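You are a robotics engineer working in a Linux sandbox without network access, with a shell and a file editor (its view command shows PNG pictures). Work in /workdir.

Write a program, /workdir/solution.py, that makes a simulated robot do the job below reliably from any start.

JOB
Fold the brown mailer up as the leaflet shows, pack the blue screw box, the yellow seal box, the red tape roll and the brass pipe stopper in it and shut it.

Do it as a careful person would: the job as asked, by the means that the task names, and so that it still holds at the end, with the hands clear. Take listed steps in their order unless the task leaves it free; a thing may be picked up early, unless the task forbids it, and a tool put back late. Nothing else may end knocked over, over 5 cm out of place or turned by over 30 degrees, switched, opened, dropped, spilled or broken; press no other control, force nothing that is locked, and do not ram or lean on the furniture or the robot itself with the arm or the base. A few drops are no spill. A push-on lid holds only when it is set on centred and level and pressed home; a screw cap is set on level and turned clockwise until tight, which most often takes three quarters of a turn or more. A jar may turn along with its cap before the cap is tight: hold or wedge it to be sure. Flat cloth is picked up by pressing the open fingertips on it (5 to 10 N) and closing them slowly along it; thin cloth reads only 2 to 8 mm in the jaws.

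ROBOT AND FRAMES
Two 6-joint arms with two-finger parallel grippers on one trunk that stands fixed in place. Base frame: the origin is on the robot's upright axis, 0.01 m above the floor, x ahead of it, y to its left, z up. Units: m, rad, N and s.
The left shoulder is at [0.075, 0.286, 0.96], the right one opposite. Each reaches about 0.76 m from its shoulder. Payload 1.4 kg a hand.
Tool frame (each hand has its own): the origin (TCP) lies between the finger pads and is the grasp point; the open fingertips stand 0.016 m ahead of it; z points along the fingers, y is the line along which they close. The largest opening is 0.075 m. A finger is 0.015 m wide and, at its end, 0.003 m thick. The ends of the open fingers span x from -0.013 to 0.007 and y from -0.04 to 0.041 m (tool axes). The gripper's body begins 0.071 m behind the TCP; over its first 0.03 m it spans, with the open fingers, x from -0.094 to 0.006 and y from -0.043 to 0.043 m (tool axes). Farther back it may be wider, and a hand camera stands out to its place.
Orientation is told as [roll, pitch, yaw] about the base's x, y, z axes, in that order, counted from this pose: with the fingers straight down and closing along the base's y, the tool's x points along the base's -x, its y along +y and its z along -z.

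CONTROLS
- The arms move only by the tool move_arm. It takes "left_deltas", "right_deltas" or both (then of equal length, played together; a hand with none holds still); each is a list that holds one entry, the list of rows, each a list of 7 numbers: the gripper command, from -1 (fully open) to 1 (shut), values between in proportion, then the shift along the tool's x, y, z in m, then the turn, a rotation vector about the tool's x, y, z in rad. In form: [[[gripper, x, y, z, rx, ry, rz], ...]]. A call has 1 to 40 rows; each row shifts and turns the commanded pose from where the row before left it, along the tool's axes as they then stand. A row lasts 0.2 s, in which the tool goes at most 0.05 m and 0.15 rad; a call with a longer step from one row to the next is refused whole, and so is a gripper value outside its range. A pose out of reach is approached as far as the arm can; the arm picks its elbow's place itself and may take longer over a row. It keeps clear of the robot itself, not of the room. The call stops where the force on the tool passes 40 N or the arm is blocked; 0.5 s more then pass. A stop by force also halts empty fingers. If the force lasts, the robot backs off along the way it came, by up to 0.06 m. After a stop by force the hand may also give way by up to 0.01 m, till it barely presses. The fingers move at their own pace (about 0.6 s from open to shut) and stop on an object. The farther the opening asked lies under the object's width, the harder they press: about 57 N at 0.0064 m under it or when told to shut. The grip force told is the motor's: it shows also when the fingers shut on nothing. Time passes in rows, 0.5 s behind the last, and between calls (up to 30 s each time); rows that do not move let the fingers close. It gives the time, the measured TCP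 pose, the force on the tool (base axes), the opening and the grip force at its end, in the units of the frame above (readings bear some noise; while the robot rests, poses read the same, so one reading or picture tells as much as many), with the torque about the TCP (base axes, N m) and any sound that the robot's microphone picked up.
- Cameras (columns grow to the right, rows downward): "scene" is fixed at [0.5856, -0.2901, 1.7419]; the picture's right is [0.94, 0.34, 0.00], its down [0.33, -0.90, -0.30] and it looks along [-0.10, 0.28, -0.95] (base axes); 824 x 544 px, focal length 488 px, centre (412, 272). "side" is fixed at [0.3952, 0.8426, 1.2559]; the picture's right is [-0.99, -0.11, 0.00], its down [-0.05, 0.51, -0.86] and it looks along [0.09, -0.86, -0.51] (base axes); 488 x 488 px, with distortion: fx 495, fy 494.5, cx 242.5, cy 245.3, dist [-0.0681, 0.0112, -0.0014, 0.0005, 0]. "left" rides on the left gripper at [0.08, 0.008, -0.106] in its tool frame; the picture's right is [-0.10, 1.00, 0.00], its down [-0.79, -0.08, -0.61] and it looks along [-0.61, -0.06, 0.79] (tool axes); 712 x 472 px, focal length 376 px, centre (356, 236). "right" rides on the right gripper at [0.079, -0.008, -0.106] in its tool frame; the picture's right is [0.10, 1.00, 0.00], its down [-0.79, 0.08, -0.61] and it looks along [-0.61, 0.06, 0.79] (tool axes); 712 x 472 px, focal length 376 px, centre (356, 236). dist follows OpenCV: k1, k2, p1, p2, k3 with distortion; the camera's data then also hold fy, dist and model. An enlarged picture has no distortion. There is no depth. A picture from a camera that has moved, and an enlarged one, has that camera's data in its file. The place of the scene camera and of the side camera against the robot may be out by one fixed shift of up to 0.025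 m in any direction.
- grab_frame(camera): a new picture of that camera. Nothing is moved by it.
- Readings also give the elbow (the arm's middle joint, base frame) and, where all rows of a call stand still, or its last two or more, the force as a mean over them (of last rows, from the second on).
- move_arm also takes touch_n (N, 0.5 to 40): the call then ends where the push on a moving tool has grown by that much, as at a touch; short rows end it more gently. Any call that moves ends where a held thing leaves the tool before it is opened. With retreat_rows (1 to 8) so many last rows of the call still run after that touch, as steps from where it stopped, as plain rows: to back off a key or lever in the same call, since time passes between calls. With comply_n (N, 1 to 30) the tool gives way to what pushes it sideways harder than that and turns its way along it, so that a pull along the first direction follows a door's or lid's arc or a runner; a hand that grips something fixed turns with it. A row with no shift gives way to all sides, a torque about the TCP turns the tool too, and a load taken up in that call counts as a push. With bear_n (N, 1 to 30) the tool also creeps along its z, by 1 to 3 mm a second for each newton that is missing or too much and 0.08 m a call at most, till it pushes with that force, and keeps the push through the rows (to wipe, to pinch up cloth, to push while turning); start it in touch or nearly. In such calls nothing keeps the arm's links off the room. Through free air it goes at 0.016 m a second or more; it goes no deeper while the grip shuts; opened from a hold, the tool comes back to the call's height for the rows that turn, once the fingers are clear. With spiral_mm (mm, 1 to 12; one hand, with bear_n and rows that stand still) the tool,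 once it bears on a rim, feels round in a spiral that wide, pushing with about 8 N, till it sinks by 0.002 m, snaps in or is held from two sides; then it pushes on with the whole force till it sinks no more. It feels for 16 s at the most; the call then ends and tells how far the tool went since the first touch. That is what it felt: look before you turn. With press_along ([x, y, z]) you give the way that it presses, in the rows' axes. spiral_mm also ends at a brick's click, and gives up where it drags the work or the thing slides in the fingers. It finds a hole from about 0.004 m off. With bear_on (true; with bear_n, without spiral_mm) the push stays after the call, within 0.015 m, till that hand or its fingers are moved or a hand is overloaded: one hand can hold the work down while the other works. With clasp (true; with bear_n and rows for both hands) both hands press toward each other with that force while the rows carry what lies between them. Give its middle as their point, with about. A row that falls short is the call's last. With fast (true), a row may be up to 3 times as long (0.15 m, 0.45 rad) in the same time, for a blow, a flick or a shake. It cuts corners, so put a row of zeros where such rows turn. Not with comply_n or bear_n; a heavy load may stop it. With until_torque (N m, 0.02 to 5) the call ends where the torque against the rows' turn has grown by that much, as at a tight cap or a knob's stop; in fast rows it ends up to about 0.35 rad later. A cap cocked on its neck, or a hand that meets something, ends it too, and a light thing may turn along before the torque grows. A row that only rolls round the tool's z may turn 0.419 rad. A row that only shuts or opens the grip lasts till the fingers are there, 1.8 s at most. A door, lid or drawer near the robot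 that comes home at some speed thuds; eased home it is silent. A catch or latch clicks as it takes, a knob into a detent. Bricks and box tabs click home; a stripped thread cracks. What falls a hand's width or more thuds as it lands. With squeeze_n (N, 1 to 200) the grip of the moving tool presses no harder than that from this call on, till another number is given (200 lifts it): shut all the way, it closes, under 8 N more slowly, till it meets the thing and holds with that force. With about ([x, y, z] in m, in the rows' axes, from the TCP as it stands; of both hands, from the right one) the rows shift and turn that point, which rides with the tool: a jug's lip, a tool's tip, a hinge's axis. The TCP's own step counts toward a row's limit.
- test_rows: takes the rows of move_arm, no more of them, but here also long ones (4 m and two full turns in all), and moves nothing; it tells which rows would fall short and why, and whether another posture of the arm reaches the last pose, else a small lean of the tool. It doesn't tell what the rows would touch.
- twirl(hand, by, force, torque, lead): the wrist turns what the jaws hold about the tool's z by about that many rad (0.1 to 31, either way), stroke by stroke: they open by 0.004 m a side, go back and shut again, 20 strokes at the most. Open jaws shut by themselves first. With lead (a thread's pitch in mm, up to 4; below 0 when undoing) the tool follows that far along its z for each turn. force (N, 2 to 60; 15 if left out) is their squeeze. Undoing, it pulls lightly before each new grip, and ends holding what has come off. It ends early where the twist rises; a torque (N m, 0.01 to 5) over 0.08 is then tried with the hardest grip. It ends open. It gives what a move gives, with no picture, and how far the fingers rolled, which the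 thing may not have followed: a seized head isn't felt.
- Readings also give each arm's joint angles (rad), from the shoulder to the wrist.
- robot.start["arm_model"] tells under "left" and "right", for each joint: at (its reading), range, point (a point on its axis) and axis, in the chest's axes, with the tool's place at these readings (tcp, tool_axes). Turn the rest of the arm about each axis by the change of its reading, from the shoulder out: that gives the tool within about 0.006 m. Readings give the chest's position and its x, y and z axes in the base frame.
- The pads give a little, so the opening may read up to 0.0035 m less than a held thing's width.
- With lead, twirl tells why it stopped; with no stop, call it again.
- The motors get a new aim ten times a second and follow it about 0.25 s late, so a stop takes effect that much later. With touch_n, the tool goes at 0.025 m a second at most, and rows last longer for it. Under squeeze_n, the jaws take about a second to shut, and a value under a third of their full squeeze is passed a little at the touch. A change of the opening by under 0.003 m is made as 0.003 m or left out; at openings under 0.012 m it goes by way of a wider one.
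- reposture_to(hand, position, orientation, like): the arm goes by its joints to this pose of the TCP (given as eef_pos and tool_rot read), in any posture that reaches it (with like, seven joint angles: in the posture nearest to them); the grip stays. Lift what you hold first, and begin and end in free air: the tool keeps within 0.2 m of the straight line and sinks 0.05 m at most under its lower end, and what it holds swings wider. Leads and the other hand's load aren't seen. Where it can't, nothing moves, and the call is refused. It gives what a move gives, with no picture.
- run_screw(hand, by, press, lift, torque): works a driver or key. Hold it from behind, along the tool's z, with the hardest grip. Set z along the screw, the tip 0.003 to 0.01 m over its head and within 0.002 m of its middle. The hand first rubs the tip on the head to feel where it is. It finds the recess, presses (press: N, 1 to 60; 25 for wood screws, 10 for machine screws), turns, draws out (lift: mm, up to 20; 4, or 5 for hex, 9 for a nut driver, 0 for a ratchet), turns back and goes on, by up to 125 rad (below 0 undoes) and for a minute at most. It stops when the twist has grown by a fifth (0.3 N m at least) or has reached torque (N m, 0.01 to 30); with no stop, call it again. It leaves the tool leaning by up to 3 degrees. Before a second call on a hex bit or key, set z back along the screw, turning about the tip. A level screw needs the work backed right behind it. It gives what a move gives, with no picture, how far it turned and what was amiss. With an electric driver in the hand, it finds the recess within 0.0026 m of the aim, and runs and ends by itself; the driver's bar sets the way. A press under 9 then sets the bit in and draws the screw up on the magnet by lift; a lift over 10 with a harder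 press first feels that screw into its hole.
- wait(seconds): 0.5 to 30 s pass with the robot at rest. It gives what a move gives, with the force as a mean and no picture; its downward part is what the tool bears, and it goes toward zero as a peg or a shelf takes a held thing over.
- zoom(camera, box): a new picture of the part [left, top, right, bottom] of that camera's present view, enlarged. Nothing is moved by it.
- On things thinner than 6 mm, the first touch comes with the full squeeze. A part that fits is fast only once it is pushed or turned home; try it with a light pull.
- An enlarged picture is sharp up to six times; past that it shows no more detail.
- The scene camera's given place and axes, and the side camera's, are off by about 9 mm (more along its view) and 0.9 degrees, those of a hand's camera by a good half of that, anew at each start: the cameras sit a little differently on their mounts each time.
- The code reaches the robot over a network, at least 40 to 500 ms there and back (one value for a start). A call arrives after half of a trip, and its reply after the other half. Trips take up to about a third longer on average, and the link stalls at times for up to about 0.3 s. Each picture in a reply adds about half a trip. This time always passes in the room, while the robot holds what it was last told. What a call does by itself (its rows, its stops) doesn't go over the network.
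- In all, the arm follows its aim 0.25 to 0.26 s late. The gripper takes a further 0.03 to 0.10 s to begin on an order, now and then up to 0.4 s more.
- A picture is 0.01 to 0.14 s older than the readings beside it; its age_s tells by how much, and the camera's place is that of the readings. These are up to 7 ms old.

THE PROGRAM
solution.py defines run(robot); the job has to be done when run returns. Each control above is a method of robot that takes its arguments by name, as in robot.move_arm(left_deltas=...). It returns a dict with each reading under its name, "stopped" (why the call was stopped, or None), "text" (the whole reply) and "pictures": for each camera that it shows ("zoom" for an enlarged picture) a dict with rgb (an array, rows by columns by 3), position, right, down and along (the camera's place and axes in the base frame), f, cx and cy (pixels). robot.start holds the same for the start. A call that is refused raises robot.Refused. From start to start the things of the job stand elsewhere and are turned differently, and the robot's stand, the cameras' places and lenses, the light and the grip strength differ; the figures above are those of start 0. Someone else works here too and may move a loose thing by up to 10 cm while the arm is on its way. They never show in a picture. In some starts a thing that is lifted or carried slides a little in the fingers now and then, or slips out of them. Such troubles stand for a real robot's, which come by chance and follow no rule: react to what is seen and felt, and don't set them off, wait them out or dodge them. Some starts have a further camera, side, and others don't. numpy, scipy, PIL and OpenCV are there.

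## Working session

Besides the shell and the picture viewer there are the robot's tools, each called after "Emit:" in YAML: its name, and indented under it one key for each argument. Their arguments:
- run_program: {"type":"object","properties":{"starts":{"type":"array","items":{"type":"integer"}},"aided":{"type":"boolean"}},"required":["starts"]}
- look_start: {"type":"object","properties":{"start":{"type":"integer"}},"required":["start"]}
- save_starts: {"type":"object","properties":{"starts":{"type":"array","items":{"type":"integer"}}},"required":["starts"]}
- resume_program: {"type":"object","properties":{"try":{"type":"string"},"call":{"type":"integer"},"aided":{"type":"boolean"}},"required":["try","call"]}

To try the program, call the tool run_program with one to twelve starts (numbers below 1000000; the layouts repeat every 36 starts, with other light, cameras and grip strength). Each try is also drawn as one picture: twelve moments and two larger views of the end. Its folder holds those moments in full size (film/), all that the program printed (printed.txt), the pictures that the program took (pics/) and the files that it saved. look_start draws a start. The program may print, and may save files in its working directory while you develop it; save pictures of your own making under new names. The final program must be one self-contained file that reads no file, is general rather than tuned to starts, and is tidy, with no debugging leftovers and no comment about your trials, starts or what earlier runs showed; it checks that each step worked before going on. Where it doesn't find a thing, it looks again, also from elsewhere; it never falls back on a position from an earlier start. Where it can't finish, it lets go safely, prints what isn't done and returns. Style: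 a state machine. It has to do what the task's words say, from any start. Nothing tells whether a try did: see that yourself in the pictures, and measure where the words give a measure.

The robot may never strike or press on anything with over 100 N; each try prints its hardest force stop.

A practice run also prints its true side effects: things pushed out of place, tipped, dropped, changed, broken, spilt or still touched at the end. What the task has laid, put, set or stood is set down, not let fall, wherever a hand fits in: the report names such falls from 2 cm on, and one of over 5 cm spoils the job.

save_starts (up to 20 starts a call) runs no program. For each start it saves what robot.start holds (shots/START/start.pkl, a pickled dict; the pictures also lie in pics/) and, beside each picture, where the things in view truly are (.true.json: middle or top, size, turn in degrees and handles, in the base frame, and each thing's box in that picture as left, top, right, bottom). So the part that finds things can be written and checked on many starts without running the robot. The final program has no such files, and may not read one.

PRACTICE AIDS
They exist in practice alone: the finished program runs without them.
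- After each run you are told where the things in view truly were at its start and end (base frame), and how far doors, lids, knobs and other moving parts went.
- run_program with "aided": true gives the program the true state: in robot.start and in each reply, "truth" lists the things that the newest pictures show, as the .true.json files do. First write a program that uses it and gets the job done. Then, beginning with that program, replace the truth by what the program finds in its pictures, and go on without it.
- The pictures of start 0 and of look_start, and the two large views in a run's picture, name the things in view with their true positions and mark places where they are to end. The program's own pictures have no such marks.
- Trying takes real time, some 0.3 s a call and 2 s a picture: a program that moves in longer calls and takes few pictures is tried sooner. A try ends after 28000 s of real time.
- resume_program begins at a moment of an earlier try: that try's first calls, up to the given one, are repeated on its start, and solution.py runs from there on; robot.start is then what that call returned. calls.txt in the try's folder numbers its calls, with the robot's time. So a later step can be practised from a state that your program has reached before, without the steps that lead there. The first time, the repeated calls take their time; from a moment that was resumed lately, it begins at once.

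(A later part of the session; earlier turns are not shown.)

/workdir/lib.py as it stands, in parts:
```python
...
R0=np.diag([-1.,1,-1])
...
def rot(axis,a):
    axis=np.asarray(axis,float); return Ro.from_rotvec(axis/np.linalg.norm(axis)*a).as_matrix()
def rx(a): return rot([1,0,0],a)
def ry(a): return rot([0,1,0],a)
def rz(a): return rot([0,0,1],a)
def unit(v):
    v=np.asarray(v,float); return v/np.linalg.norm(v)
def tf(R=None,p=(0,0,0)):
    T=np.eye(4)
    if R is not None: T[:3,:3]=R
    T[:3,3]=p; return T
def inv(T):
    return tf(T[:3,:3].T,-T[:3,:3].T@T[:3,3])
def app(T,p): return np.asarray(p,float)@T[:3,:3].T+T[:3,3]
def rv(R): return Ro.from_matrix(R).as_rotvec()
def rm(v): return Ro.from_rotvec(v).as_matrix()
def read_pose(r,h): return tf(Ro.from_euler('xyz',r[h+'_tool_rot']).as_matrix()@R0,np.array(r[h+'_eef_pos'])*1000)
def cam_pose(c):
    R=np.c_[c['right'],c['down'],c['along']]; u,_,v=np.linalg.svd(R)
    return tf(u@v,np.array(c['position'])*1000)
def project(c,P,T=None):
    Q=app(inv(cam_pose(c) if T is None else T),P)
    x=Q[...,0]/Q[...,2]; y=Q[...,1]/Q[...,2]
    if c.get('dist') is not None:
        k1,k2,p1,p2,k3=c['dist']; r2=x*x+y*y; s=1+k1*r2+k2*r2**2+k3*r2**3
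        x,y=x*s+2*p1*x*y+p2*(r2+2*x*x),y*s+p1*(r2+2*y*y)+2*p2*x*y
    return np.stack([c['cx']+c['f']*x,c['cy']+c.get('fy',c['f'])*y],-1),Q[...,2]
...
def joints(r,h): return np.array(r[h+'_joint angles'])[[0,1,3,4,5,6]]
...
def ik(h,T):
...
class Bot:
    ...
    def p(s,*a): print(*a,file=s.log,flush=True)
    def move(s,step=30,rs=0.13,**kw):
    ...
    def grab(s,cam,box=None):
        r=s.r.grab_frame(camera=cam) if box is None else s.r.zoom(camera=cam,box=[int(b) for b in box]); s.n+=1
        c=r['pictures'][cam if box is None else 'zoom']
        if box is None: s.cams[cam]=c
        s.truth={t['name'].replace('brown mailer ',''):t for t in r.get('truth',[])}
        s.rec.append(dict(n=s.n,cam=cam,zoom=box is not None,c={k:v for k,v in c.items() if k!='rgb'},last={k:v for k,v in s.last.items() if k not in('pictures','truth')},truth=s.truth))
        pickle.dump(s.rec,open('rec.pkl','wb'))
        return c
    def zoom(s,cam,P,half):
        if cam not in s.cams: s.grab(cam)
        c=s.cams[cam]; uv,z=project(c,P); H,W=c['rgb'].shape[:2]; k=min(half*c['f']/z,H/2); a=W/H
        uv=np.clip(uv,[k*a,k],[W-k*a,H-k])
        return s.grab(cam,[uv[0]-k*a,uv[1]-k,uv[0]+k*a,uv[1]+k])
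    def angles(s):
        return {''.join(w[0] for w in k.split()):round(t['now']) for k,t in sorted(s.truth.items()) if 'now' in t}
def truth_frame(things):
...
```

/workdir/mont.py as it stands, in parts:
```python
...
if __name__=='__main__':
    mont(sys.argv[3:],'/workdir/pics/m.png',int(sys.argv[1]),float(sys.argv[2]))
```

View /workdir/pics/rect_raw.png

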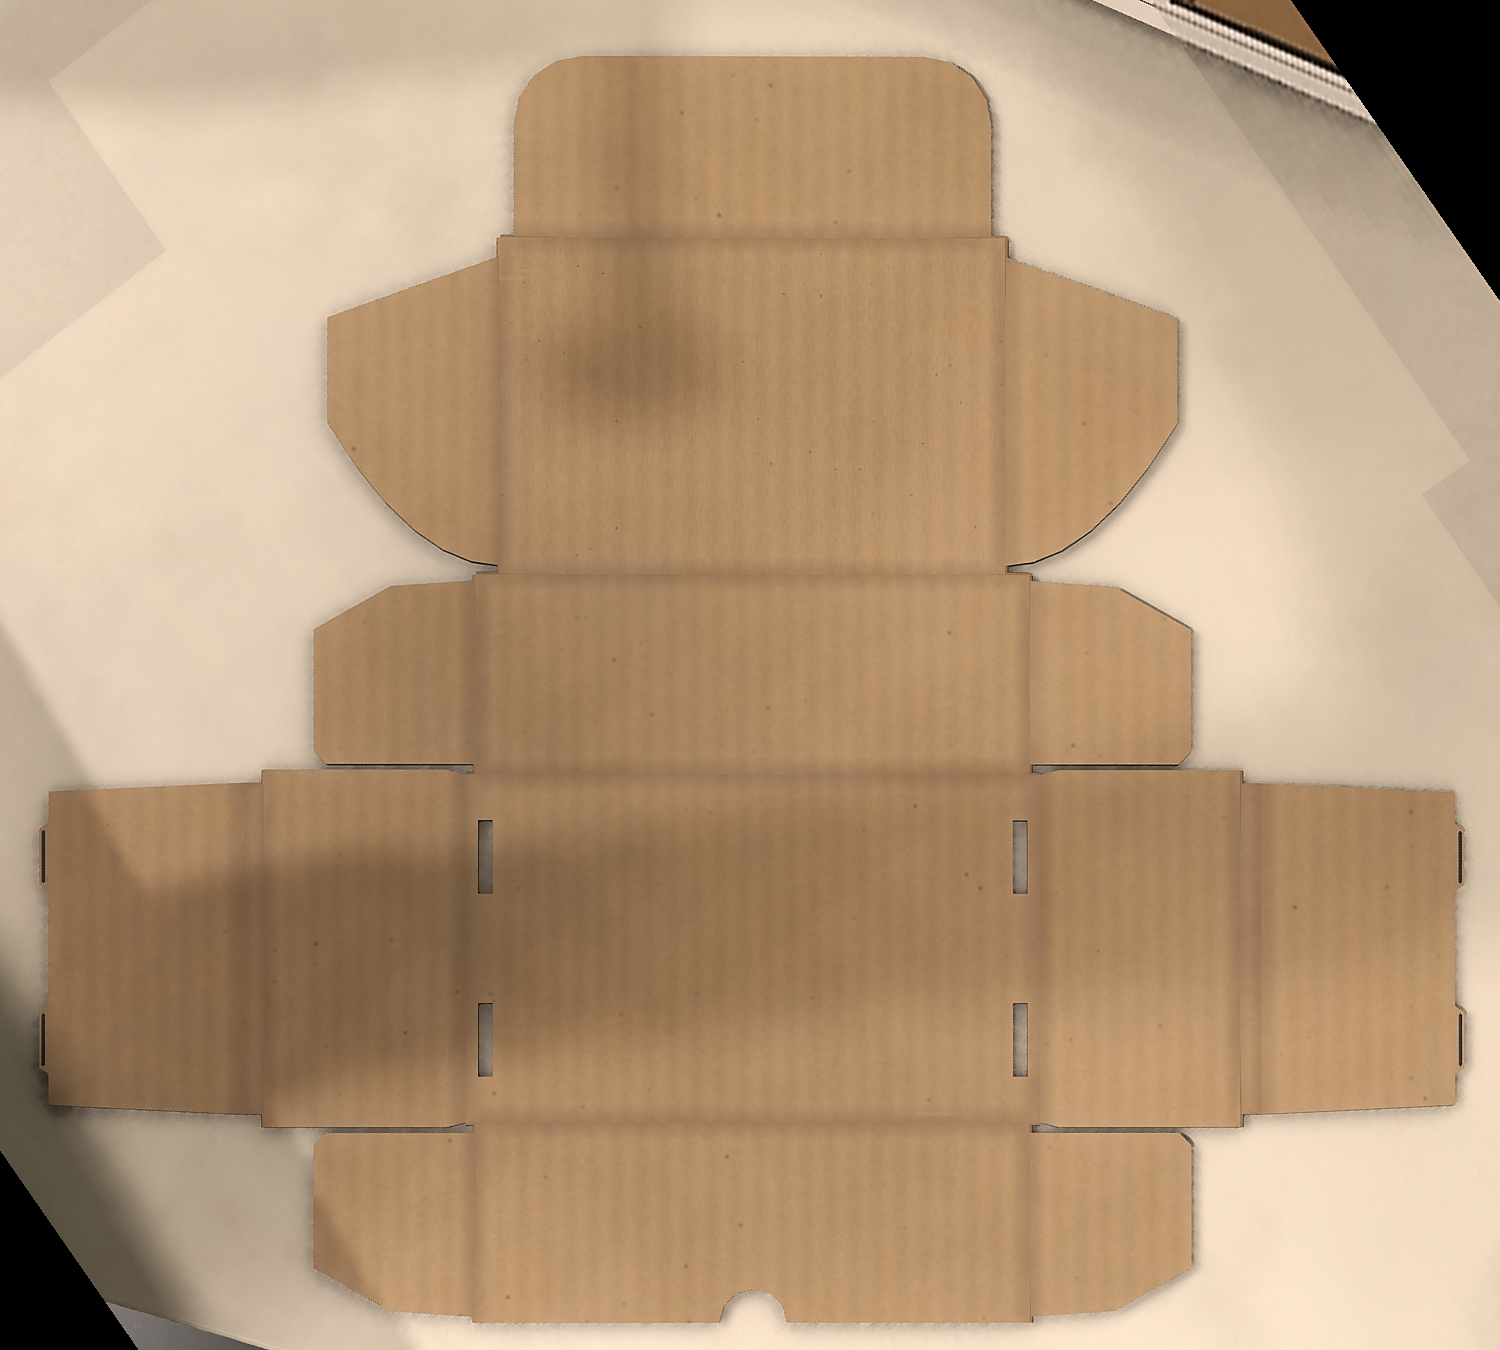

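```bash
cd /workdir
cat > model.py <<'E'
from lib import *
TH=2.8
def mir(P): return [(-x,y) for x,y in P][::-1]
def sym(P): return P+mir(P)
def flip(P): return [(x,-y) for x,y in P][::-1]
EAR=[(90,59.5),(138,59.5),(142,63.5),(142,102.7),(117.8,116.8),(90,118.7)]
OUTER=[(93.2,-56.5),(97,-57.7),(158.2,-57.7),(158.2,57.7),(97,57.7),(93.2,56.5)]
TOP=[(158.2,-53.7),(165.2,-53.5),(165.2,53.5),(158.2,53.7)]
INNER=[(165.2,-53.5),(227,-50.7),(227,-40.5),(230.5,-38),(230.5,-21),(227,-18.5),(227,18.5),(230.5,21),(230.5,38),(227,40.5),(227,50.7),(165.2,53.5)]
WING=[(82,123.7),(91,125),(100,128.5),(109.5,135),(119,144),(128.5,156),(137.7,170.5),(137.7,204.5),(82,224)]
PANELS={'base':(None,None,None,sym([(93.2,-56.5),(93.2,56.5)])),
 'fw':('base',(0,-56.5),(-1,0),sym([(4,-110.8),(8,-113.5),(11,-120.7),(90,-120.7),(90,-56.5)])),
 'bw':('base',(0,56.5),(1,0),sym([(90,56.5),(90,121.5)])),
 'l':('bw',(0,121.5),(1,0),sym([(82,121.5),(82,231.3)])),
 'tf':('l',(0,231.3),(1,0),sym([(77.3,231.3),(77.3,269),(75.7,277),(71.4,283.4),(65,287.8),(57,289.3)]))}
for s,m,k in (('r',lambda P:P,1),('l',mir,-1)):
    PANELS[s+'fe']=('fw',(90*k,0),(0,-k),m(flip(EAR)))
    PANELS[s+'be']=('bw',(90*k,0),(0,-k),m(EAR))
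    PANELS[s+'ow']=('base',(93.2*k,0),(0,-k),m(OUTER))
    PANELS[s+'wt']=(s+'ow',(158.2*k,0),(0,-k),m(TOP))
    PANELS[s+'iw']=(s+'wt',(165.2*k,0),(0,-k),m(INNER))
    PANELS[s+'lw']=('l',(82*k,0),(0,-k),m(WING))
def frames(ang):
    F={}
    for n,(par,pv,ax,poly) in PANELS.items():
        if par is None: F[n]=np.eye(4); continue
        R=rot([*ax,0],ang.get(n,0)*D); p=np.array([*pv,0.]); F[n]=F[par]@tf(R,p-R@p)
    return F
def draw(im,c,B,ang={},T=None,col=(0,255,0)):
    import cv2
    F=frames(ang)
    for n,(_,_,_,poly) in PANELS.items():
        P=np.c_[np.array(poly,float),np.full(len(poly),TH/2)]
        P=np.concatenate([np.linspace(a,b,8) for a,b in zip(P,np.roll(P,-1,0))])
        uv,z=project(c,app(B@F[n],P),T)
        for i in range(len(P)-1):
            if z[i]>20 and z[i+1]>20: cv2.line(im,tuple(((uv[i]-.5)*8).astype(int)),tuple(((uv[i+1]-.5)*8).astype(int)),col,1,cv2.LINE_AA,3)
    return im
def load(d):
    import glob,cv2
    d=glob.glob(f'/workdir/runs/{d:03d}_*')[0]+'/'
    rec=pickle.load(open(d+'rec.pkl','rb')); fs=[f for f in sorted(glob.glob(d+'pics/*.png'),key=lambda f:int(f.split('/')[-1].split('_')[0]))][-len(rec):]
    for r,f in zip(rec,fs): r['file']=f; r['c']['rgb']=cv2.imread(f)[...,::-1].copy()
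    return rec
def sheet(ims,cols=3,scale=1.0,out='/workdir/pics/m.png',labels=None):
    import cv2
    h=int(max(i.shape[0] for i in ims)*scale);w=int(max(i.shape[1] for i in ims)*scale)
    W=np.zeros((h*((len(ims)+cols-1)//cols),w*cols,3),np.uint8)
    for j,im in enumerate(ims):
        im=cv2.resize(im,None,fx=scale,fy=scale,interpolation=cv2.INTER_AREA)[:h,:w].copy()
        cv2.putText(im,str(labels[j] if labels else j),(3,14),0,0.5,(255,255,0),1,cv2.LINE_AA)
        W[j//cols*h:j//cols*h+im.shape[0],j%cols*w:j%cols*w+im.shape[1]]=im
    cv2.imwrite(out,W[...,::-1])
E
python3 - <<'E'
from model import *
rec=load(5); B=np.load('runs/005_start2/B.npy')
H=[r for r in rec if r['cam']!='scene']
sheet([draw(r['c']['rgb'].copy(),r['c'],B) for r in [H[i] for i in (0,2,6,10,16,17,18,24,35)]],3,0.75)
E
```

```text
(no output)
```

View /workdir/pics/m.png

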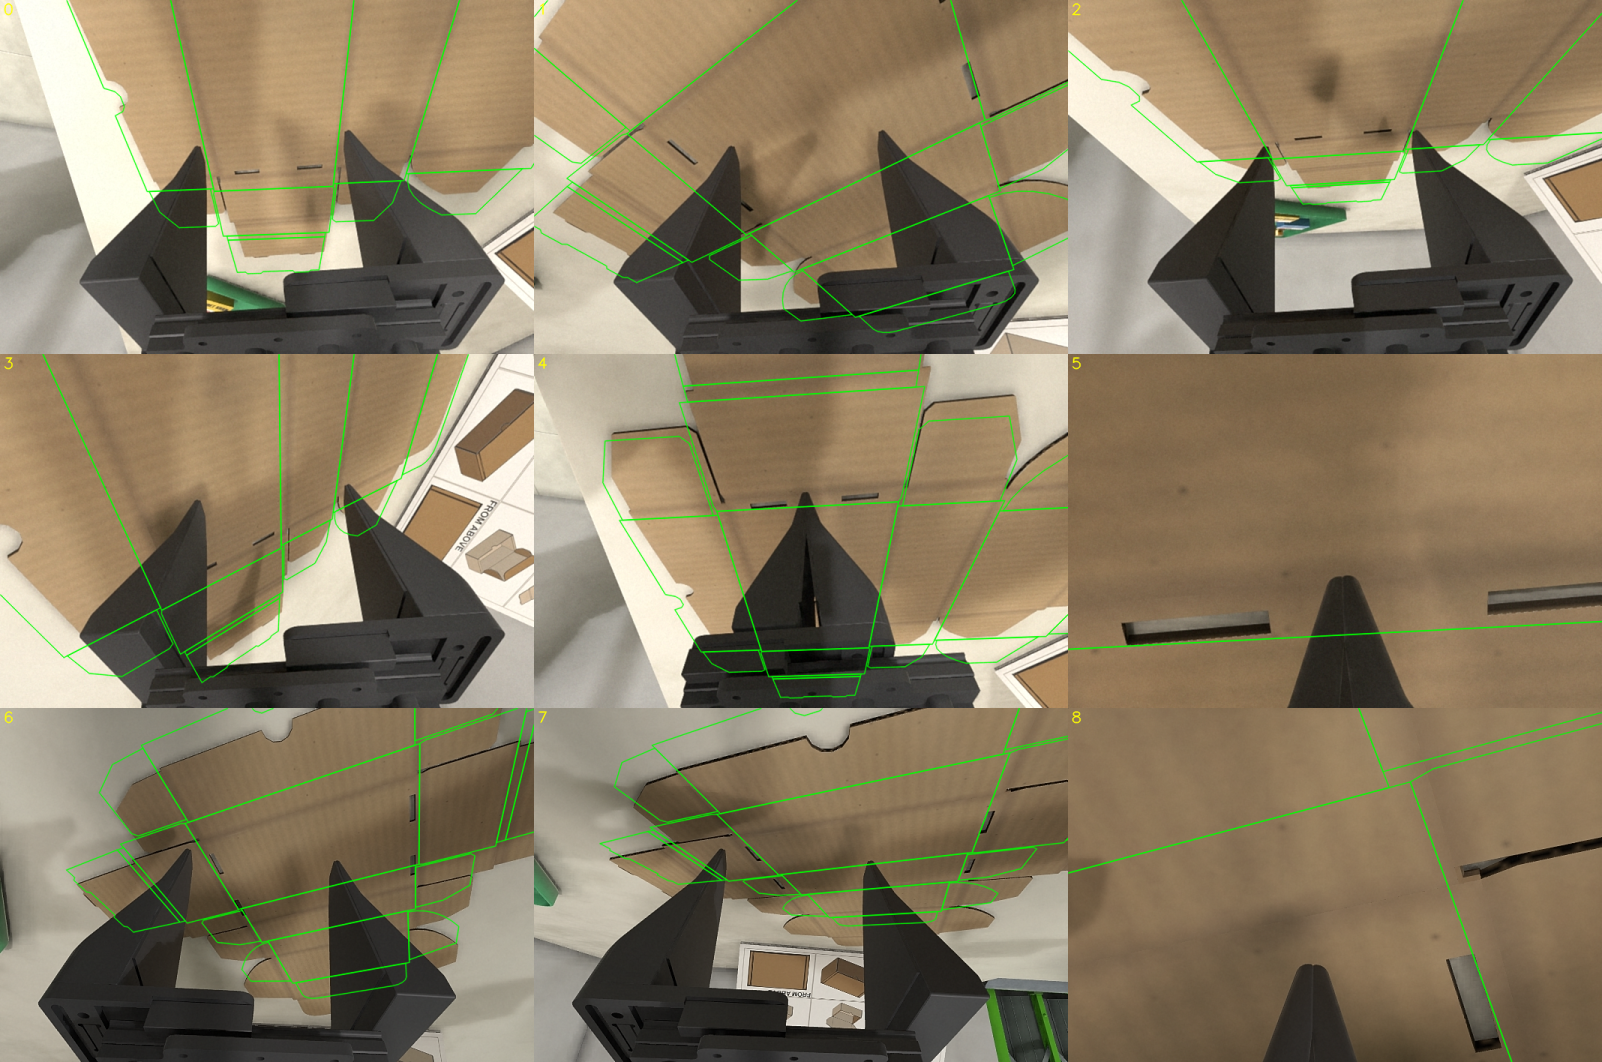

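```bash
cd /workdir && cat > pnp.py <<'E'
from model import *
import cv2
from scipy.optimize import least_squares
from scipy import ndimage as ni
np.set_printoptions(precision=1,suppress=True,linewidth=200)
half=[(4,-110.8),(8,-113.5),(11,-120.7),(90,-120.7),(90,-118.7),(117.8,-116.8),(142,-102.7),(142,-63.5),(142,-57.7),(158.2,-57.7),(158.2,-53.7),(227,-50.7),(227,50.7),(158.2,53.7),(158.2,57.7),(142,57.7),(142,63.5),(142,102.7),(117.8,116.8),(100,118),(100,128.5),(109.5,135),(119,144),(128.5,156),(137.7,170.5),(137.7,204.5),(82,224),(82,231.3),(77.3,231.3),(77.3,269),(75.7,277),(71.4,283.4),(65,287.8),(57,289.3)]
def samples(poly,sp=3,hole=False):
    P=np.array(poly,float);o=[];t=[]
    if hole:P=P[::-1]
    for a,b in zip(P,np.roll(P,-1,0)):
        L=np.linalg.norm(b-a)
        if L<8: continue
        for u in np.arange(2,L-1.5,sp):
            q=a+(b-a)*u/L
            if abs(abs(q[0])-100)<.1 and 117<q[1]<129 or abs(q[0])>226 and 16<abs(q[1])<43: continue
            o.append([*q,TH/2]);t.append([*(b-a)/L,0])
    return np.array(o),np.array(t)
O,Tn=samples(sym(half))
SL=[samples([(x,y),(x+4.7,y),(x+4.7,y+23.6),(x,y+23.6)],hole=True) for x in(-88.7,84) for y in(-41.3,17.7)]
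O2=np.concatenate([O]+[s[0] for s in SL]);T2=np.concatenate([Tn]+[s[1] for s in SL])
def feat(rgb):
    f=cv2.GaussianBlur(rgb.astype(np.float32),(0,0),0.7)
    lum=f.mean(-1); ch=np.log((f[...,0]+3)/(f[...,2]+3))
    m=(lum>90)&(ch<0.33)&(f.max(-1)<250); k=np.exp(np.median(ch[m])) if m.sum()>100 else 1.1
    dark=cv2.dilate(cv2.morphologyEx(((lum<85)&(ch<0.3)).astype(np.uint8),cv2.MORPH_OPEN,np.ones((7,7))),np.ones((7,7)))
    return f[...,0]-k*f[...,2],dark
def fit(c,B,T):
    v,dark=feat(c['rgb']); H,W=v.shape
    for it,(rg,w) in enumerate([(45,8),(30,6),(15,4),(8,3),(4,2),(3,2),(3,2)]):
        o,t=(O,Tn) if rg>5 else (O2,T2)
        P=app(B,o); uv,z=project(c,P,T); uv2,_=project(c,app(B,o+t),T); uv3,_=project(c,app(B,o+np.cross(t,[0,0,1])),T)
        d=uv2-uv; n=np.c_[-d[:,1],d[:,0]]; n/=np.linalg.norm(n,axis=1)[:,None]; n*=np.sign(((uv3-uv)*n).sum(1))[:,None]
        ok=(z>30)&(uv[:,0]>3)&(uv[:,0]<W-3)&(uv[:,1]>3)&(uv[:,1]<H-3); P,uv,n=P[ok],uv[ok],n[ok]
        s=np.arange(-rg-2*w,rg+2*w+.1,0.5); G=(uv[:,None]+n[:,None]*s[None,:,None]-0.5).astype(np.float32)
        pr=cv2.remap(v,G[...,0],G[...,1],cv2.INTER_LINEAR,borderMode=cv2.BORDER_REPLICATE); dk=cv2.remap(dark,G[...,0],G[...,1],cv2.INTER_NEAREST,borderValue=1)
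        g=-ni.gaussian_filter1d(pr,w,axis=1,order=1)*w*2.5; g[dk>0]=0; g[:,np.abs(s)>rg]=0
        j=g.argmax(1); i=np.arange(len(j)); ok=(g[i,j]>12)&(g[i,j-1]>0)&(g[i,j+1]>0)
        off=s[j]+0.25*(g[i,j-1]-g[i,j+1])/np.minimum(g[i,j-1]-2*g[i,j]+g[i,j+1],-1e-6)
        tg=(uv+n*off[:,None])[ok];P=P[ok];n=n[ok]
        mk=lambda x:T@tf(rm(x[:3]*D),x[3:])
        f=lambda x:np.r_[((project(c,P,mk(x))[0]-tg)*n).sum(1),x[3:]*rg/10]
        r=least_squares(f,np.zeros(6),loss='cauchy',f_scale=rg/6); T=mk(r.x)
    return T,len(P),np.median(np.abs(r.fun))
if __name__=='__main__':
    import sys,glob
    k=int(sys.argv[1]); rec=load(k); B=np.load(glob.glob(f'runs/{k:03d}_*/B.npy')[0]); out=[];ims=[]
    for r in rec:
        if r['cam'] in('left','right') and not r['zoom']:
            c=r['c']; C=cam_pose(c); T,n,e=fit(c,B,C); M=read_pose(r['last'],r['cam']); Mt=T@inv(C)@M
            E=inv(M)@Mt
            print(r['cam'][0],n,round(e,2),'q',joints(r['last'],r['cam'])/D,'world dp',Mt[:3,3]-M[:3,3],'rot',rv(Mt[:3,:3]@M[:3,:3].T)/D,'tool',E[:3,3],rv(E[:3,:3])/D, (inv(M)@C)[:3,3])
            out.append((r['cam'],joints(r['last'],r['cam']),M,C,T,n,e)); ims.append(draw(c['rgb'].copy(),c,B,T=T))
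    pickle.dump(out,open(f'pnp{k}.pkl','wb')); sheet(ims[::4],3,0.6)
E
python3 pnp.py 5
```

```text
l 199 0.13 q [27.4 44.2 71.5 64.3 89.8  0. ] world dp [-1.2 -6.1  5.5] rot [-0.5 -3.5 -1.4] tool [-1.8 -6.  -5.5] [-1.2 -3.3  1.4] [  79.9    6.4 -105.6]
l 140 0.11 q [27.5 47.6 77.  55.4 89.8  0. ] world dp [-1.2 -5.7  5.9] rot [-0.5 -3.5 -1.3] tool [-1.6 -5.6 -5.9] [-1.2 -3.3  1.3] [  79.8    6.4 -106. ]
l 173 0.16 q [22.7 43.4 84.9 51.7 90.1 54.9] world dp [ 0.8 -4.2  5.8] rot [ 0.3 -3.2 -1.6] tool [ 1.6 -3.9 -5.8] [ 1.5 -2.9  1.6] [  80.4    6.5 -106. ]
l 141 0.12 q [27.5 47.8 77.1 55.1 90.   0.3] world dp [-0.2 -4.7  6. ] rot [-0.5 -3.5 -1.2] tool [-2.  -4.3 -6. ] [-1.2 -3.3  1.2] [  80.4    6.3 -105.9]
l 149 0.13 q [ 32.7  43.3  85.1  51.6  90.  -54.6] world dp [-2.4 -4.3  7. ] rot [-1.1 -2.9 -1.1] tool [-4.2 -2.6 -7. ] [-2.9 -1.2  1.1] [  79.7    6.1 -106.1]
l 137 0.11 q [27.7 47.5 77.3 55.  89.9  0. ] world dp [-1.4 -6.   5.7] rot [-0.5 -3.5 -1.5] tool [-1.6 -6.  -5.7] [-1.2 -3.3  1.5] [  80.2    6.3 -105.7]
l 200 0.11 q [ 27.5  23.7 118.    8.4  89.8   0.1] world dp [-5.4 -4.  10.4] rot [-0.  -3.5 -0.7] tool [ -2.6  -6.1 -10.4] [-1.  -3.1  1.4] [  80.2    6.3 -105.5]
l 141 0.11 q [27.6 47.2 77.6 54.9 90.   0.1] world dp [-1.4 -6.1  6. ] rot [-0.4 -3.5 -1.4] tool [-1.6 -6.1 -6. ] [-1.2 -3.3  1.4] [  79.9    6.9 -105.7]
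l 87 0.11 q [27.7 68.7 39.8 88.  90.   0.1] world dp [-0.1 -8.5  1. ] rot [-1.  -4.3 -1.3] tool [-3.5 -7.6 -2. ] [-1.4 -4.3  0.9] [  79.7    6.5 -105.6]
l 141 0.1 q [27.6 44.9 82.6 49.6 89.8  0.1] world dp [-1.6 -5.5  5.9] rot [-0.4 -3.4 -1.3] tool [-1.4 -5.7 -5.8] [-1.1 -3.2  1.4] [  79.4    6.6 -106. ]
l 178 0.09 q [ 39.9  50.4  74.5  60.5 124.7  14.7] world dp [ -4.1 -11.5   3.3] rot [-0.8 -2.7 -1.5] tool [-1.9 -8.1 -9.5] [-0.5 -3.2 -0.4] [  79.9    6.6 -106. ]
l 149 0.11 q [27.6 44.6 82.6 49.8 90.   0.4] world dp [-0.9 -4.4  6.4] rot [-0.3 -3.4 -1.2] tool [-1.5 -4.3 -6.3] [-1.2 -3.1  1.3] [  80.1    6.5 -105.6]
l 121 0.08 q [ 15.5  50.5  74.1  60.7  55.3 -14.6] world dp [-0.7 -0.7  2.7] rot [-0.  -4.1 -0.9] tool [ 0.1 -2.3 -1.7] [-1.9 -2.4  3. ] [  79.8    6.6 -105.8]
l 150 0.12 q [27.7 44.6 82.4 49.8 89.9 -0.2] world dp [-1.5 -6.   6.4] rot [-0.5 -3.5 -1.4] tool [-1.9 -6.  -6.3] [-1.1 -3.3  1.4] [  80.2    6.2 -105.8]
l 175 0.19 q [28.1 76.3 20.1 79.9 89.9  0.5] world dp [ 4.9 -3.4  3.5] rot [-0.3 -3.1 -0.9] tool [-6.1 -0.7 -3.1] [-1.1 -2.9  1. ] [  80.3    6.3 -105.5]
l 152 0.17 q [ 27.2  24.6 117.9  34.2  89.9  -0.4] world dp [-0.7 -6.   6.3] rot [-0.4 -3.5 -1.3] tool [-2.5 -5.7 -6.2] [-1.2 -3.3  1.4] [  79.9    6.5 -105.7]
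l 224 0.13 q [ 27.2  24.5 118.1  34.1  90.   -0.4] world dp [-0.7 -6.1  6.6] rot [-0.4 -3.5 -1.3] tool [-2.6 -5.8 -6.5] [-1.2 -3.3  1.4] [  80.     6.3 -105.7]
r 318 0.2 q [44.5 67.5 24.5 83.6 90.2  9.4] world dp [ -3.4 -14.   -0.8] rot [-2.   2.2  1.3] tool [10.8 -9.5 -0.1] [ 0.2  3.  -1.3] [  78.9   -7.3 -106.7]
r 262 0.18 q [44.5 64.3 42.4 73.3 90.   9.2] world dp [ -0.7 -11.7   1.3] rot [-2.2  2.4  1.6] tool [ 7.3 -9.2 -1.3] [ 0.4  3.2 -1.6] [  79.    -7.6 -105.9]
r 179 0.16 q [ 49.2  59.   52.4  68.6  90.  -45.9] world dp [  4.3 -14.3  -0.7] rot [-2.4  2.4  1.5] tool [14.6 -3.   0.7] [-2.6  2.2 -1.5] [  79.1   -7.5 -106.2]
r 268 0.21 q [44.4 64.3 42.  73.5 89.9  8.8] world dp [ -1.6 -10.2   0.6] rot [-2.1  2.4  1.9] tool [ 7.3 -7.4 -0.7] [ 0.4  3.2 -1.9] [  79.4   -7.4 -106.5]
r 148 0.09 q [40.4 55.4 59.  65.9 89.9 64.8] world dp [-2.  -5.9 -0.6] rot [-1.9  2.4  1.9] tool [-0.6 -6.2  0.7] [ 2.7  1.4 -1.9] [  79.1   -7.4 -106.7]
r 257 0.19 q [44.3 64.  42.4 73.1 90.   9.2] world dp [  0.2 -11.7   1. ] rot [-2.1  2.2  1.6] tool [ 6.5 -9.7 -1.1] [ 0.4  3.  -1.6] [  79.1   -7.3 -106.6]
r 335 0.21 q [46.2 32.9 98.8 18.8 95.1  9.6] world dp [ -1.4 -13.4  -8.3] rot [-3.   2.1  1.7] tool [ 11.8 -10.1   2.7] [ 0.2  3.4 -2.1] [  78.9   -7.7 -106.4]
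r 253 0.18 q [44.4 63.8 42.8 73.1 90.   9. ] world dp [ -1.5 -10.2   0.8] rot [-2.2  2.2  1.8] tool [ 7.1 -7.4 -0.9] [ 0.5  3.  -1.8] [  78.8   -7.2 -107. ]
r 254 0.19 q [44.2 74.3 22.6 83.4 89.6  8.6] world dp [ -3.4 -14.4   1.3] rot [-1.8  2.2  1.1] tool [11.1 -9.7 -1.2] [ 0.2  2.8 -1.1] [  79.4   -7.6 -106.3]
r 317 0.24 q [45.  45.4 78.5 40.2 92.3  9.4] world dp [ 2.2 -9.1 -0. ] rot [-2.   1.6  1.8] tool [ 3.3 -8.7 -1. ] [ 0.2  2.5 -1.9] [  79.3   -7.4 -106.6]
r 292 0.17 q [33.2 45.4 80.6 39.2 54.4 -2.1] world dp [ -0.5 -11.   -3.6] rot [-1.6  1.6  1.6] tool [ 7.5 -8.1 -3.7] [-0.   2.8 -0. ] [  79.3   -7.2 -106.5]
r 315 0.26 q [45.1 45.3 78.3 40.5 92.5  9.4] world dp [ -2.5 -11.4  -3.5] rot [-2.6  2.3  2. ] tool [ 9.3 -7.9  1. ] [ 0.2  3.3 -2.1] [  79.2   -7.5 -106.5]
r 238 0.21 q [ 56.1  57.6  57.2  64.5 127.7  25.6] world dp [-0.  -9.4 -2.2] rot [-3.3  2.6  1.3] tool [ 5.8 -6.   4.8] [ 0.7  2.4 -3.6] [  78.8   -7.6 -106.7]
r 313 0.25 q [45.  45.  78.9 40.2 92.6  9.6] world dp [ -1.4 -12.7  -3.8] rot [-2.7  2.2  1.8] tool [ 9.1 -9.6  1.3] [ 0.4  3.4 -1.9] [  79.2   -7.3 -106.1]
r 200 0.23 q [33.  47.5 73.1 43.1 89.3 -2. ] world dp [-2.9 -9.6 -3.3] rot [-2.   2.5  1.8] tool [ 8.5 -6.2  1. ] [-0.4  3.2 -1.8] [  78.9   -8.1 -106.9]
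r 229 0.28 q [57.1 47.3 75.8 41.6 95.5 20.9] world dp [ -0.2 -13.9  -4.5] rot [-3.1  1.7  2. ] tool [  9.2 -11.2   1.9] [ 1.   3.2 -2.3] [  79.3   -7.5 -106.2]
r 341 0.3 q [57.2 47.5 75.8 41.6 95.6 21.1] world dp [ -0.1 -14.2  -4.5] rot [-3.2  1.7  1.9] tool [  9.2 -11.5   1.9] [ 1.   3.2 -2.2] [  78.8   -7.3 -106.5]
```

```bash
cd /workdir && cat >> lib.py <<'E'
def chain(h,q):
    sg=1 if h=='left' else -1
    A=tf(rz(-sg*q[0]),[60,300*sg,960]); B=A@tf(ry(q[1]),[20,0,0]); C=B@tf(ry(q[2]-np.pi/2),[0,0,264]); Dd=C@tf(ry(q[3]),[245,0,60])
    E=Dd@tf(rz(sg*(q[4]-np.pi/2)),[74,0,0]); F=E@tf(ry(np.pi/2)@rz(-sg*q[5]))
    return [A,B,C,Dd,E,F,F@tf(None,[44,0,166.3])]
def fk(h,q): return chain(h,q)[-1]
E
cat > calfit.py <<'E'
from lib import *
from scipy.optimize import least_squares
import sys
np.set_printoptions(precision=2,suppress=True,linewidth=200)
def grav(h,q):
    L=chain(h,q); sg=1 if h=='left' else -1
    ms=[(1,1.47,[0,0,130]),(2,0.98,[120,0,55]),(3,0.47,[60,0,50]),(4,0.40,[35,0,0]),(5,0.75,[5,0,75])]
    ax=[-sg*L[0][:3,2],L[1][:3,1],L[2][:3,1],L[3][:3,1],sg*L[4][:3,2],-sg*L[5][:3,2]]
    return np.array([sum(np.cross(app(L[k],c)-L[j][:3,3],[0,0,-9.81*m])@ax[j]/1000 for k,m,c in ms if k>=j) for j in range(6)])
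for k in sys.argv[1:]:
  data=pickle.load(open(f'pnp{k}.pkl','rb'))
  for h in ('left','right'):
    d=[x for x in data if x[0]==h and x[6]<0.35]
    X=[inv(M)@C for _,q,M,C,*_ in d]; X0=tf(Ro.from_matrix([x[:3,:3] for x in X]).mean().as_matrix(),np.mean([x[:3,3] for x in X],0))
    print(h,'mount',X0[:3,3],np.round(rv(X0[:3,:3]),4).tolist(),'fk-read',np.mean([fk(h,q)[:3,3]-M[:3,3] for _,q,M,*_ in d],0),np.std([fk(h,q)[:3,3]-M[:3,3] for _,q,M,*_ in d],0),'fk-cam',np.std([(fk(h,q)@X0)[:3,3]-C[:3,3] for _,q,M,C,*_ in d],0))
    Q=[ik(h,C@inv(X0))[0] for _,q,M,C,*_ in d]; G=[grav(h,q) for q in Q]
    S=[np.zeros(6)]
    for a,b in zip(Q,Q[1:]): S.append(np.clip(S[-1]+(b-a)/0.003,-1,1))
    def res(x,full=False):
        out=[]
        for (_,_,M,C,T,*_),q,g,s in zip(d,Q,G,S):
            F=fk(h,q+(x[:6]+x[6:12]*g+x[18:24]*s)*D); X=X0@tf(rm(x[12:15]*D),x[15:18]); Ft=T@inv(X)
            out.append(np.r_[(Ft[:3,3]-F[:3,3])/0.5,rv(Ft[:3,:3]@F[:3,:3].T)/D/0.15])
        if full: return np.array(out)*[.5,.5,.5,.15,.15,.15]
        return np.r_[np.ravel(out),x[:6]/2,x[6:12]/0.5,x[12:15]/0.4,x[15:18]/3,x[18:]/0.3]
    r=least_squares(res,np.zeros(24)); x=r.x
    print(' off',x[:6],'flex',x[6:12],'\n cam',x[12:18],'back',x[18:],'\n rms',np.std(res(x,True),0),'g',np.mean(G,0))
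E
python3 calfit.py 5; grep -n "short\|limit\|reach" runs/005_start2/log.txt | cut -c1-250 | head; sed -n 20,28p runs/005_start2/log.txt | cut -c1-200
```

```text
left mount [  80.      6.44 -105.77] [-0.4972, -0.5479, 1.6009] fk-read [ 0.02  0.04 -0.01] [0.3  0.24 0.25] fk-cam [0.2  0.21 0.31]
 off [ 0.71 -3.31  1.62 -3.34  0.89 -0.45] flex [0.   0.15 0.2  0.19 0.96 0.14] 
 cam [-0.89  0.24  0.39 -3.64  1.25 -4.67] back [-0.1  -0.08 -0.17 -0.2  -0.07 -0.01] 
 rms [1.05 1.63 0.64 0.23 0.28 0.14] g [ 0.   11.09  5.11  0.23  0.   -0.  ]
right mount [  79.09   -7.46 -106.48] [-0.5338, -0.4842, 1.4151] fk-read [-0.02 -0.12  0.06] [0.35 0.28 0.28] fk-cam [0.35 0.21 0.3 ]
 off [-0.88  4.68 -2.11  3.21  0.01 -2.47] flex [-0.   -0.17 -0.15  0.54 -0.52  0.02] 
 cam [ 0.1   0.32  0.08  0.84  1.7  -6.12] back [-0.15  0.08  0.11  0.03 -0.2  -0.16] 
 rms [1.16 1.45 1.   0.27 0.23 0.23] g [ 0.   12.46  5.56  0.45 -0.01 -0.  ]
38 l 34.0 at [420.2 110.9 805.9] err [-0.1 -0.2 -1.1] [-1.6 -2.8 -0.1] F [-0.6, 0.9, -0.5] w 0.075 0.1 
40 l 35.5 at [499.5  65.  812.3] err [-7.7  3.4  5.3] [-1.8 -3.2  0. ] F [-0.7, -0.6, 1.2] w 0.075 0.1 
42 l 37.6 at [323.3 164.4 799.6] err [-10.1   3.7  -7.4] [-1.6 -2.8  0. ] F [1.0, -0.8, -0.2] w 0.075 0.1 
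44 l 39.0 at [323.4 164.9 799.4] err [-10.    4.2  -7.6] [-1.5 -2.9  0. ] F [-1.1, 0.5, 0.4] w 0.0 37.5 
45 l 39.8 at [323.4 164.9 799.5] err [-10.    4.2  -7.5] [-1.5 -2.9  0. ] F [-0.5, -0.7, -0.8] w 0.0 38.0 
48 l 44.8 at [131.9 589.5 971.4] err [-18.1   9.5 -28.6] [-1.5 -3.  -0.2] F [1.3, -0.4, -0.2] w 0.0 38.1 
49 r 50.2 at [402.3  45.2 869.5] err [-18.  -65.9  12.5] [  3.3  -2.9 -13.7] F [-1.3, -0.4, -0.4] w 0.075 0.1 
51 r 51.3 at [387.7  32.1 821.3] err [-32.6 -79.   14.3] [  0.    0.  -13.5] F [-0.4, 0.1, -0.6] w 0.075 0.1 
53 r 53.8 at [388.2  32.3 822.4] err [-32.1 -78.8  15.4] [  0.1  -0.1 -13.7] F [1.5, 3.4, 0.4] w 0.075 0.0 
```

```bash
cd /workdir && cat > tips.py <<'E'
from model import *
import cv2
from scipy import ndimage as ni
np.set_printoptions(precision=2,suppress=True,linewidth=200)
MOUNT={'left':tf(rm([-0.4972,-0.5479,1.6009]),[80,6.44,-105.77]),'right':tf(rm([-0.5338,-0.4842,1.4151]),[79.09,-7.46,-106.48])}
def apex(c,uv):
    x0,y0=int(uv[0])-36,int(uv[1])-36
    f=cv2.GaussianBlur(c['rgb'][y0:y0+84,x0:x0+72,0].astype(np.float32),(0,0),0.6)
    f=cv2.resize(f,None,fx=4,fy=4,interpolation=cv2.INTER_CUBIC)
    lo=np.percentile(f[-40:],10); hi=np.median(f[:120]); th=lo+0.4*(hi-lo)
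    for it in range(3):
        lab,n=ni.label(cv2.morphologyEx((f<th).astype(np.uint8),cv2.MORPH_OPEN,cv2.getStructuringElement(cv2.MORPH_ELLIPSE,(13,13))))
        cnt=np.bincount(lab[-1],minlength=2); cnt[0]=0
        if not cnt.any(): return None
        ys,xs=np.nonzero(lab==cnt.argmax()); top=ys.min()
        if top<8: return None
        k=ys<top+14; x=xs[k].mean(); xi=int(x)
        lo=np.median(f[ys[ys<top+50],xs[ys<top+50]]); hi=np.median(f[max(0,top-24):top-6,max(0,xi-24):xi+24]); th=(lo+hi)/2
    if hi<1.5*lo or np.ptp(xs[k])>44: return None
    return np.array([x0+(x+.5)/4,y0+np.sort(ys)[12]/4])
def tip_mid(h,c,width=75):
    X=MOUNT[h]; P=np.array([[5,-39.,16],[5,39,16]]); uv,_=project(c,P,X)
    a=[apex(c,u) for u in uv]
    if a[0] is None or a[1] is None: return None
    d=[X[:3,:3]@[(u[0]-c['cx'])/c['f'],(u[1]-c['cy'])/c['f'],1] for u in a]
    s=np.linalg.lstsq(np.c_[-d[0],d[1]],[0,width+3,0],rcond=None)[0]
    return X[:3,3]+(d[0]*s[0]+d[1]*s[1])/2
if __name__=='__main__':
  for h in ('left','right'):
    o=[]
    for s in range(38):
        d=pickle.load(open(f'shots/{s}/start.pkl','rb')); m=tip_mid(h,d['pictures'][h])
        if m is not None: o.append(m)
    o=np.array(o); print(h,len(o),np.mean(o,0),np.median(o,0),o.std(0))
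    print(np.array([m for r in load(5) if r['cam']==h and not r['zoom'] and (m:=tip_mid(h,r['c'])) is not None]).T)
E
python3 tips.py
```

```text
left 38 [ 6.12 -1.26 15.76] [ 6.63 -1.8  14.87] [4.54 3.02 4.76]
[[ 6.83  6.97  6.94  6.96  6.94  6.96  6.84  6.96  6.94  7.    6.94  6.97  6.94  6.97  6.91]
 [ 1.73  1.73  1.75  1.75  1.74  1.75  1.7   1.74  1.74  1.74  1.68  1.75  1.73  1.76  1.76]
 [21.13 20.99 21.05 21.   21.04 21.01 21.12 21.02 21.05 20.94 21.16 21.   21.06 21.   21.09]]
right 20 [ 6.98  1.23 14.9 ] [ 6.63  0.53 15.73] [5.44 2.51 5.75]
[[ 1.7   1.69  1.66  1.69  1.75  1.7   1.65  1.69  1.68  1.69  1.75  1.77]
 [-1.75 -1.73 -1.77 -1.74 -1.72 -1.77 -1.75 -1.76 -1.75 -1.77 -1.73 -1.78]
 [19.3  19.33 19.28 19.33 19.23 19.31 19.3  19.32 19.25 19.23 19.24 19.19]]
```

```bash
cd /workdir
cat > dev.py <<'E'
from lib import *
import os,pnp,tips
from scipy.optimize import least_squares
def grav(h,q):
    L=chain(h,q); sg=1 if h=='left' else -1
    ms=[(1,1.47,[0,0,130]),(2,0.98,[120,0,55]),(3,0.47,[60,0,50]),(4,0.40,[35,0,0]),(5,0.75,[5,0,75])]
    ax=[-sg*L[0][:3,2],L[1][:3,1],L[2][:3,1],L[3][:3,1],sg*L[4][:3,2],-sg*L[5][:3,2]]
    return np.array([sum(np.cross(app(L[k],c)-L[j][:3,3],[0,0,-9.81*m])@ax[j]/1000 for k,m,c in ms if k>=j) for j in range(6)])
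PARK={'left':tf(rz(1.2)@R0,[150,580,1000]),'right':tf(rz(-1.2)@R0,[150,-580,1000])}
def tool(p,z,x,at=(0,0,16)):
    z=unit(z); x=np.asarray(x,float); x=unit(x-z*(x@z)); R=np.c_[x,np.cross(z,x),z]
    return tf(R,np.asarray(p,float)-R@np.asarray(at,float))
class Dev(Bot):
    def __init__(s,robot,start):
        super().__init__(robot); s.f=f'/workdir/cal{start}.pkl'
        d=pickle.load(open(f'/workdir/shots/{start}/start.pkl','rb')); s.cams=dict(d['pictures'])
        s.B=truth_frame(json.load(open(f'/workdir/shots/{start}/pics/000_scene.true.json'))['things'])
        if os.path.exists(s.f): s.cal=pickle.load(open(s.f,'rb'))
    def calibrate(s):
        s.cal={}; B=s.B; np.save('B.npy',B); s.move(**PARK)
        for h in ('left','right'):
            sh=np.array([60,300 if h=='left' else -300]); a=np.arctan2(*(B[:2,3]-sh)[::-1]); d=[];tm=[]
            for (x,y,z,yaw,ty,tx) in [(-40,0,110,0,-10,0),(0,0,60,60,-10,0),(0,0,60,-60,-10,0),(0,0,70,0,-35,0),(-30,0,70,0,-10,35),(-30,0,70,0,-10,-35),(-100,60,60,0,0,0),(-100,-60,60,0,0,0)]:
                T=tf(rz(a)@ry(ty*D)@rx(tx*D)@rz(yaw*D)@R0,B[:3,3]+rz(a)@[x,y,z])
                if ik(h,T)[1]<0.05: continue
                s.move(**{h:T}); c=s.grab(h); C=cam_pose(c); Tt,n,e=pnp.fit(c,B,C); m=tips.tip_mid(h,c)
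                if m is not None: tm.append(m)
                q=ik(h,C@inv(tips.MOUNT[h]))[0]
                if e<0.35: d.append((q,grav(h,q),Tt))
            tm=np.median(tm,0)
            def res(x):
                X=tf(rm(x[12:15]*D),[6,0,15.5])@tf(None,-tm)@tips.MOUNT[h]; out=[]
                for q,g,T in d:
                    F=fk(h,q+(x[:6]+x[6:12]*g)*D); Ft=T@inv(X)
                    out.append(np.r_[(Ft[:3,3]-F[:3,3]),rv(Ft[:3,:3]@F[:3,:3].T)/D/0.3])
                return np.r_[np.ravel(out),x[:6]/3,x[6:12]/0.3,x[12:15]/0.4]
            r=least_squares(res,np.zeros(15)); s.cal[h]=r.x; s.p(h,len(d),tm,r.x,r.fun[:-15].reshape(-1,6).std(0))
            s.move(**{h:[tf(None,[0,0,120])@T,PARK[h]]})
        pickle.dump(s.cal,open(s.f,'wb'))
    def fix(s,h,T):
        q,m=ik(h,s.B@T); x=s.cal[h]; C=fk(h,q-(x[:6]+x[6:12]*grav(h,q))*D); m=min(ik(h,C)[1],m+0.1)
        if m<0.02: raise RuntimeError(f'reach {h} {np.round(q/D)} {m} {T[:3,3]}')
        return C
    def true(s,h):
        q=ik(h,read_pose(s.last,h))[0]; x=s.cal[h]
        return inv(s.B)@fk(h,q+(x[:6]+x[6:12]*grav(h,q))*D)
    def go(s,**kw):
        hs=[h for h in ('left','right') if h in kw]
        for h in hs:
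            v=kw[h] if isinstance(kw[h],list) else [kw[h]]
            kw[h]=[(s.fix(h,w[0]),w[1]) if isinstance(w,tuple) else s.fix(h,w) for w in v]
        r=s.move(**kw)
        s.p('     tip',*[np.round(app(s.true(h),[0,0,16]),1) for h in hs])
        return r
    def see(s,P=(0,0,0),half=150,cam='scene',note=''):
        s.zoom(cam,app(s.B,P),half) if cam in('scene','side') else s.grab(cam)
        m=s.truth.get('brown mailer')
        s.p('  SEE',len(s.rec)-1,note,{k:v for k,v in s.angles().items() if v},m and (np.round(app(inv(s.B),np.array(m['centre'])*1000)).tolist(),m['yaw'],m['tilt']))
E
cat > solution.py <<'E'
import sys; sys.path.insert(0,'/workdir')
from dev import *
def run(robot):
    b=Dev(robot,33); b.calibrate(); b.see(half=300); b.see(half=300,cam='side')
E
```

```text
(no output)
```

Emit:
run_program:
  starts: [33]
  aided: true

```text
start 33: the program ran to its end; ended at 61 s after 37 calls; force stops 0; side effects: none; picture: runs/006_start33/film.png
truly, at the start (base frame, m): brown mailer middle [0.355, 0.037, 0.753], turned -67.0 degrees; blue screw box middle [0.567, -0.235, 0.764], turned 122.0 degrees; brown mailer inside top [0.359, 0.039, 0.755], turned -67.0 degrees; yellow seal box middle [0.546, -0.317, 0.764], turned 122.0 degrees; red tape roll middle [0.655, -0.261, 0.764], turned 118.0 degrees; brass pipe stopper middle [0.627, -0.192, 0.766], turned 118.0 degrees; brown mailer front wall middle [0.274, 0.002, 0.753], turned to 0.0 degrees (shut 90.0, open 0.0); brown mailer left front ear middle [0.23, 0.109, 0.753], turned to -0.0 degrees (shut 90.0, open 0.0); brown mailer left outer wall middle [0.306, 0.153, 0.753], turned to -0.0 degrees (shut 90.0, open 0.0); brown mailer left wall top middle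 [0.292, 0.186, 0.753], turned to 0.0 degrees (shut 90.0, open 0.0); brown mailer right front ear middle [0.32, -0.103, 0.753], turned to -0.0 degrees (shut 90.0, open 0.0); brown mailer back wall middle [0.438, 0.072, 0.753], turned to -0.0 degrees (shut 90.0, open 0.0); brown mailer left inner wall middle [0.279, 0.219, 0.753], turned to 0.0 degrees (shut 90.0, open 0.0); brown mailer left back ear middle [0.391, 0.177, 0.753], turned to 0.0 degrees (shut 90.0, open 0.0); brown mailer right outer wall middle [0.405, -0.079, 0.753], turned to -0.0 degrees (shut 90.0, open 0.0); brown mailer right inner wall middle [0.432, -0.145, 0.753], turned to 0.0 degrees (shut 90.0, open 0.0)
truly, at the end (base frame, m): brown mailer middle [0.355, 0.037, 0.753], turned -67.0 degrees; blue screw box middle [0.567, -0.235, 0.764], turned 122.0 degrees; brown mailer inside top [0.359, 0.039, 0.755], turned -67.0 degrees; yellow seal box middle [0.546, -0.317, 0.764], turned 122.0 degrees; red tape roll middle [0.655, -0.261, 0.764], turned 118.0 degrees; brass pipe stopper middle [0.627, -0.192, 0.766], turned 118.0 degrees
truly, parts that move: brown mailer front wall turns from 90 (shut) to 0 (open) degrees: 0 at the start, 0 to 0 on the way, 0 at the end; brown mailer left front ear turns from 90 (shut) to 0 (open) degrees: -0 at the start, -0 to -0 on the way, -0 at the end; brown mailer left outer wall turns from 90 (shut) to 0 (open) degrees: -0 at the start, -0 to -0 on the way, -0 at the end; brown mailer left wall top turns from 90 (shut) to 0 (open) degrees: 0 at the start, 0 to 0 on the way, 0 at the end; brown mailer right front ear turns from 90 (shut) to 0 (open) degrees: -0 at the start, -0 to -0 on the way, -0 at the end; brown mailer back wall turns from 90 (shut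) to 0 (open) degrees: -0 at the start, -0 to -0 on the way, -0 at the end; brown mailer left inner wall turns from 90 (shut) to 0 (open) degrees: 0 at the start, 0 to 0 on the way, 0 at the end; brown mailer left back ear turns from 90 (shut) to 0 (open) degrees: 0 at the start, 0 to 0 on the way, 0 at the end
```

```bash
cd /workdir && grep -e ^left -e ^right runs/006_start33/log.txt; tail -2 runs/006*/calls.txt; cat > v.py <<'E'
import sys,glob
from model import *
a=sys.argv[1:]
k=int(sorted(glob.glob('/workdir/runs/*'))[-1].split('/')[-1][:3]) if a[0]=='-' else int(a[0])
rec=load(k); idx=eval(a[3],{'n':len(rec)}) if len(a)>3 else range(len(rec))
idx=[i%len(rec) for i in idx]
sheet([rec[i]['c']['rgb'] for i in idx],int(a[1]),float(a[2]),labels=idx)
E
python3 v.py - 2 0.8 "[-2,-1]"
```

```text
left 8 [ 7.82 -5.44 21.34] [-0.35  0.7  -1.18  0.46  0.91 -0.79  0.   -0.02  0.18  0.24 -0.13  0.    0.12 -0.12  0.18] [0.61 0.92 0.99 0.53 0.53 0.77]
right 8 [-2.38 -0.58 16.68] [-0.95  1.29 -1.94  1.42  0.18 -0.56 -0.   -0.04  0.23  0.24 -0.03 -0.    0.14 -0.22 -0.08] [0.81 1.11 0.87 0.86 0.35 0.49]
36 60.8 s zoom
37 60.9 s zoom
```

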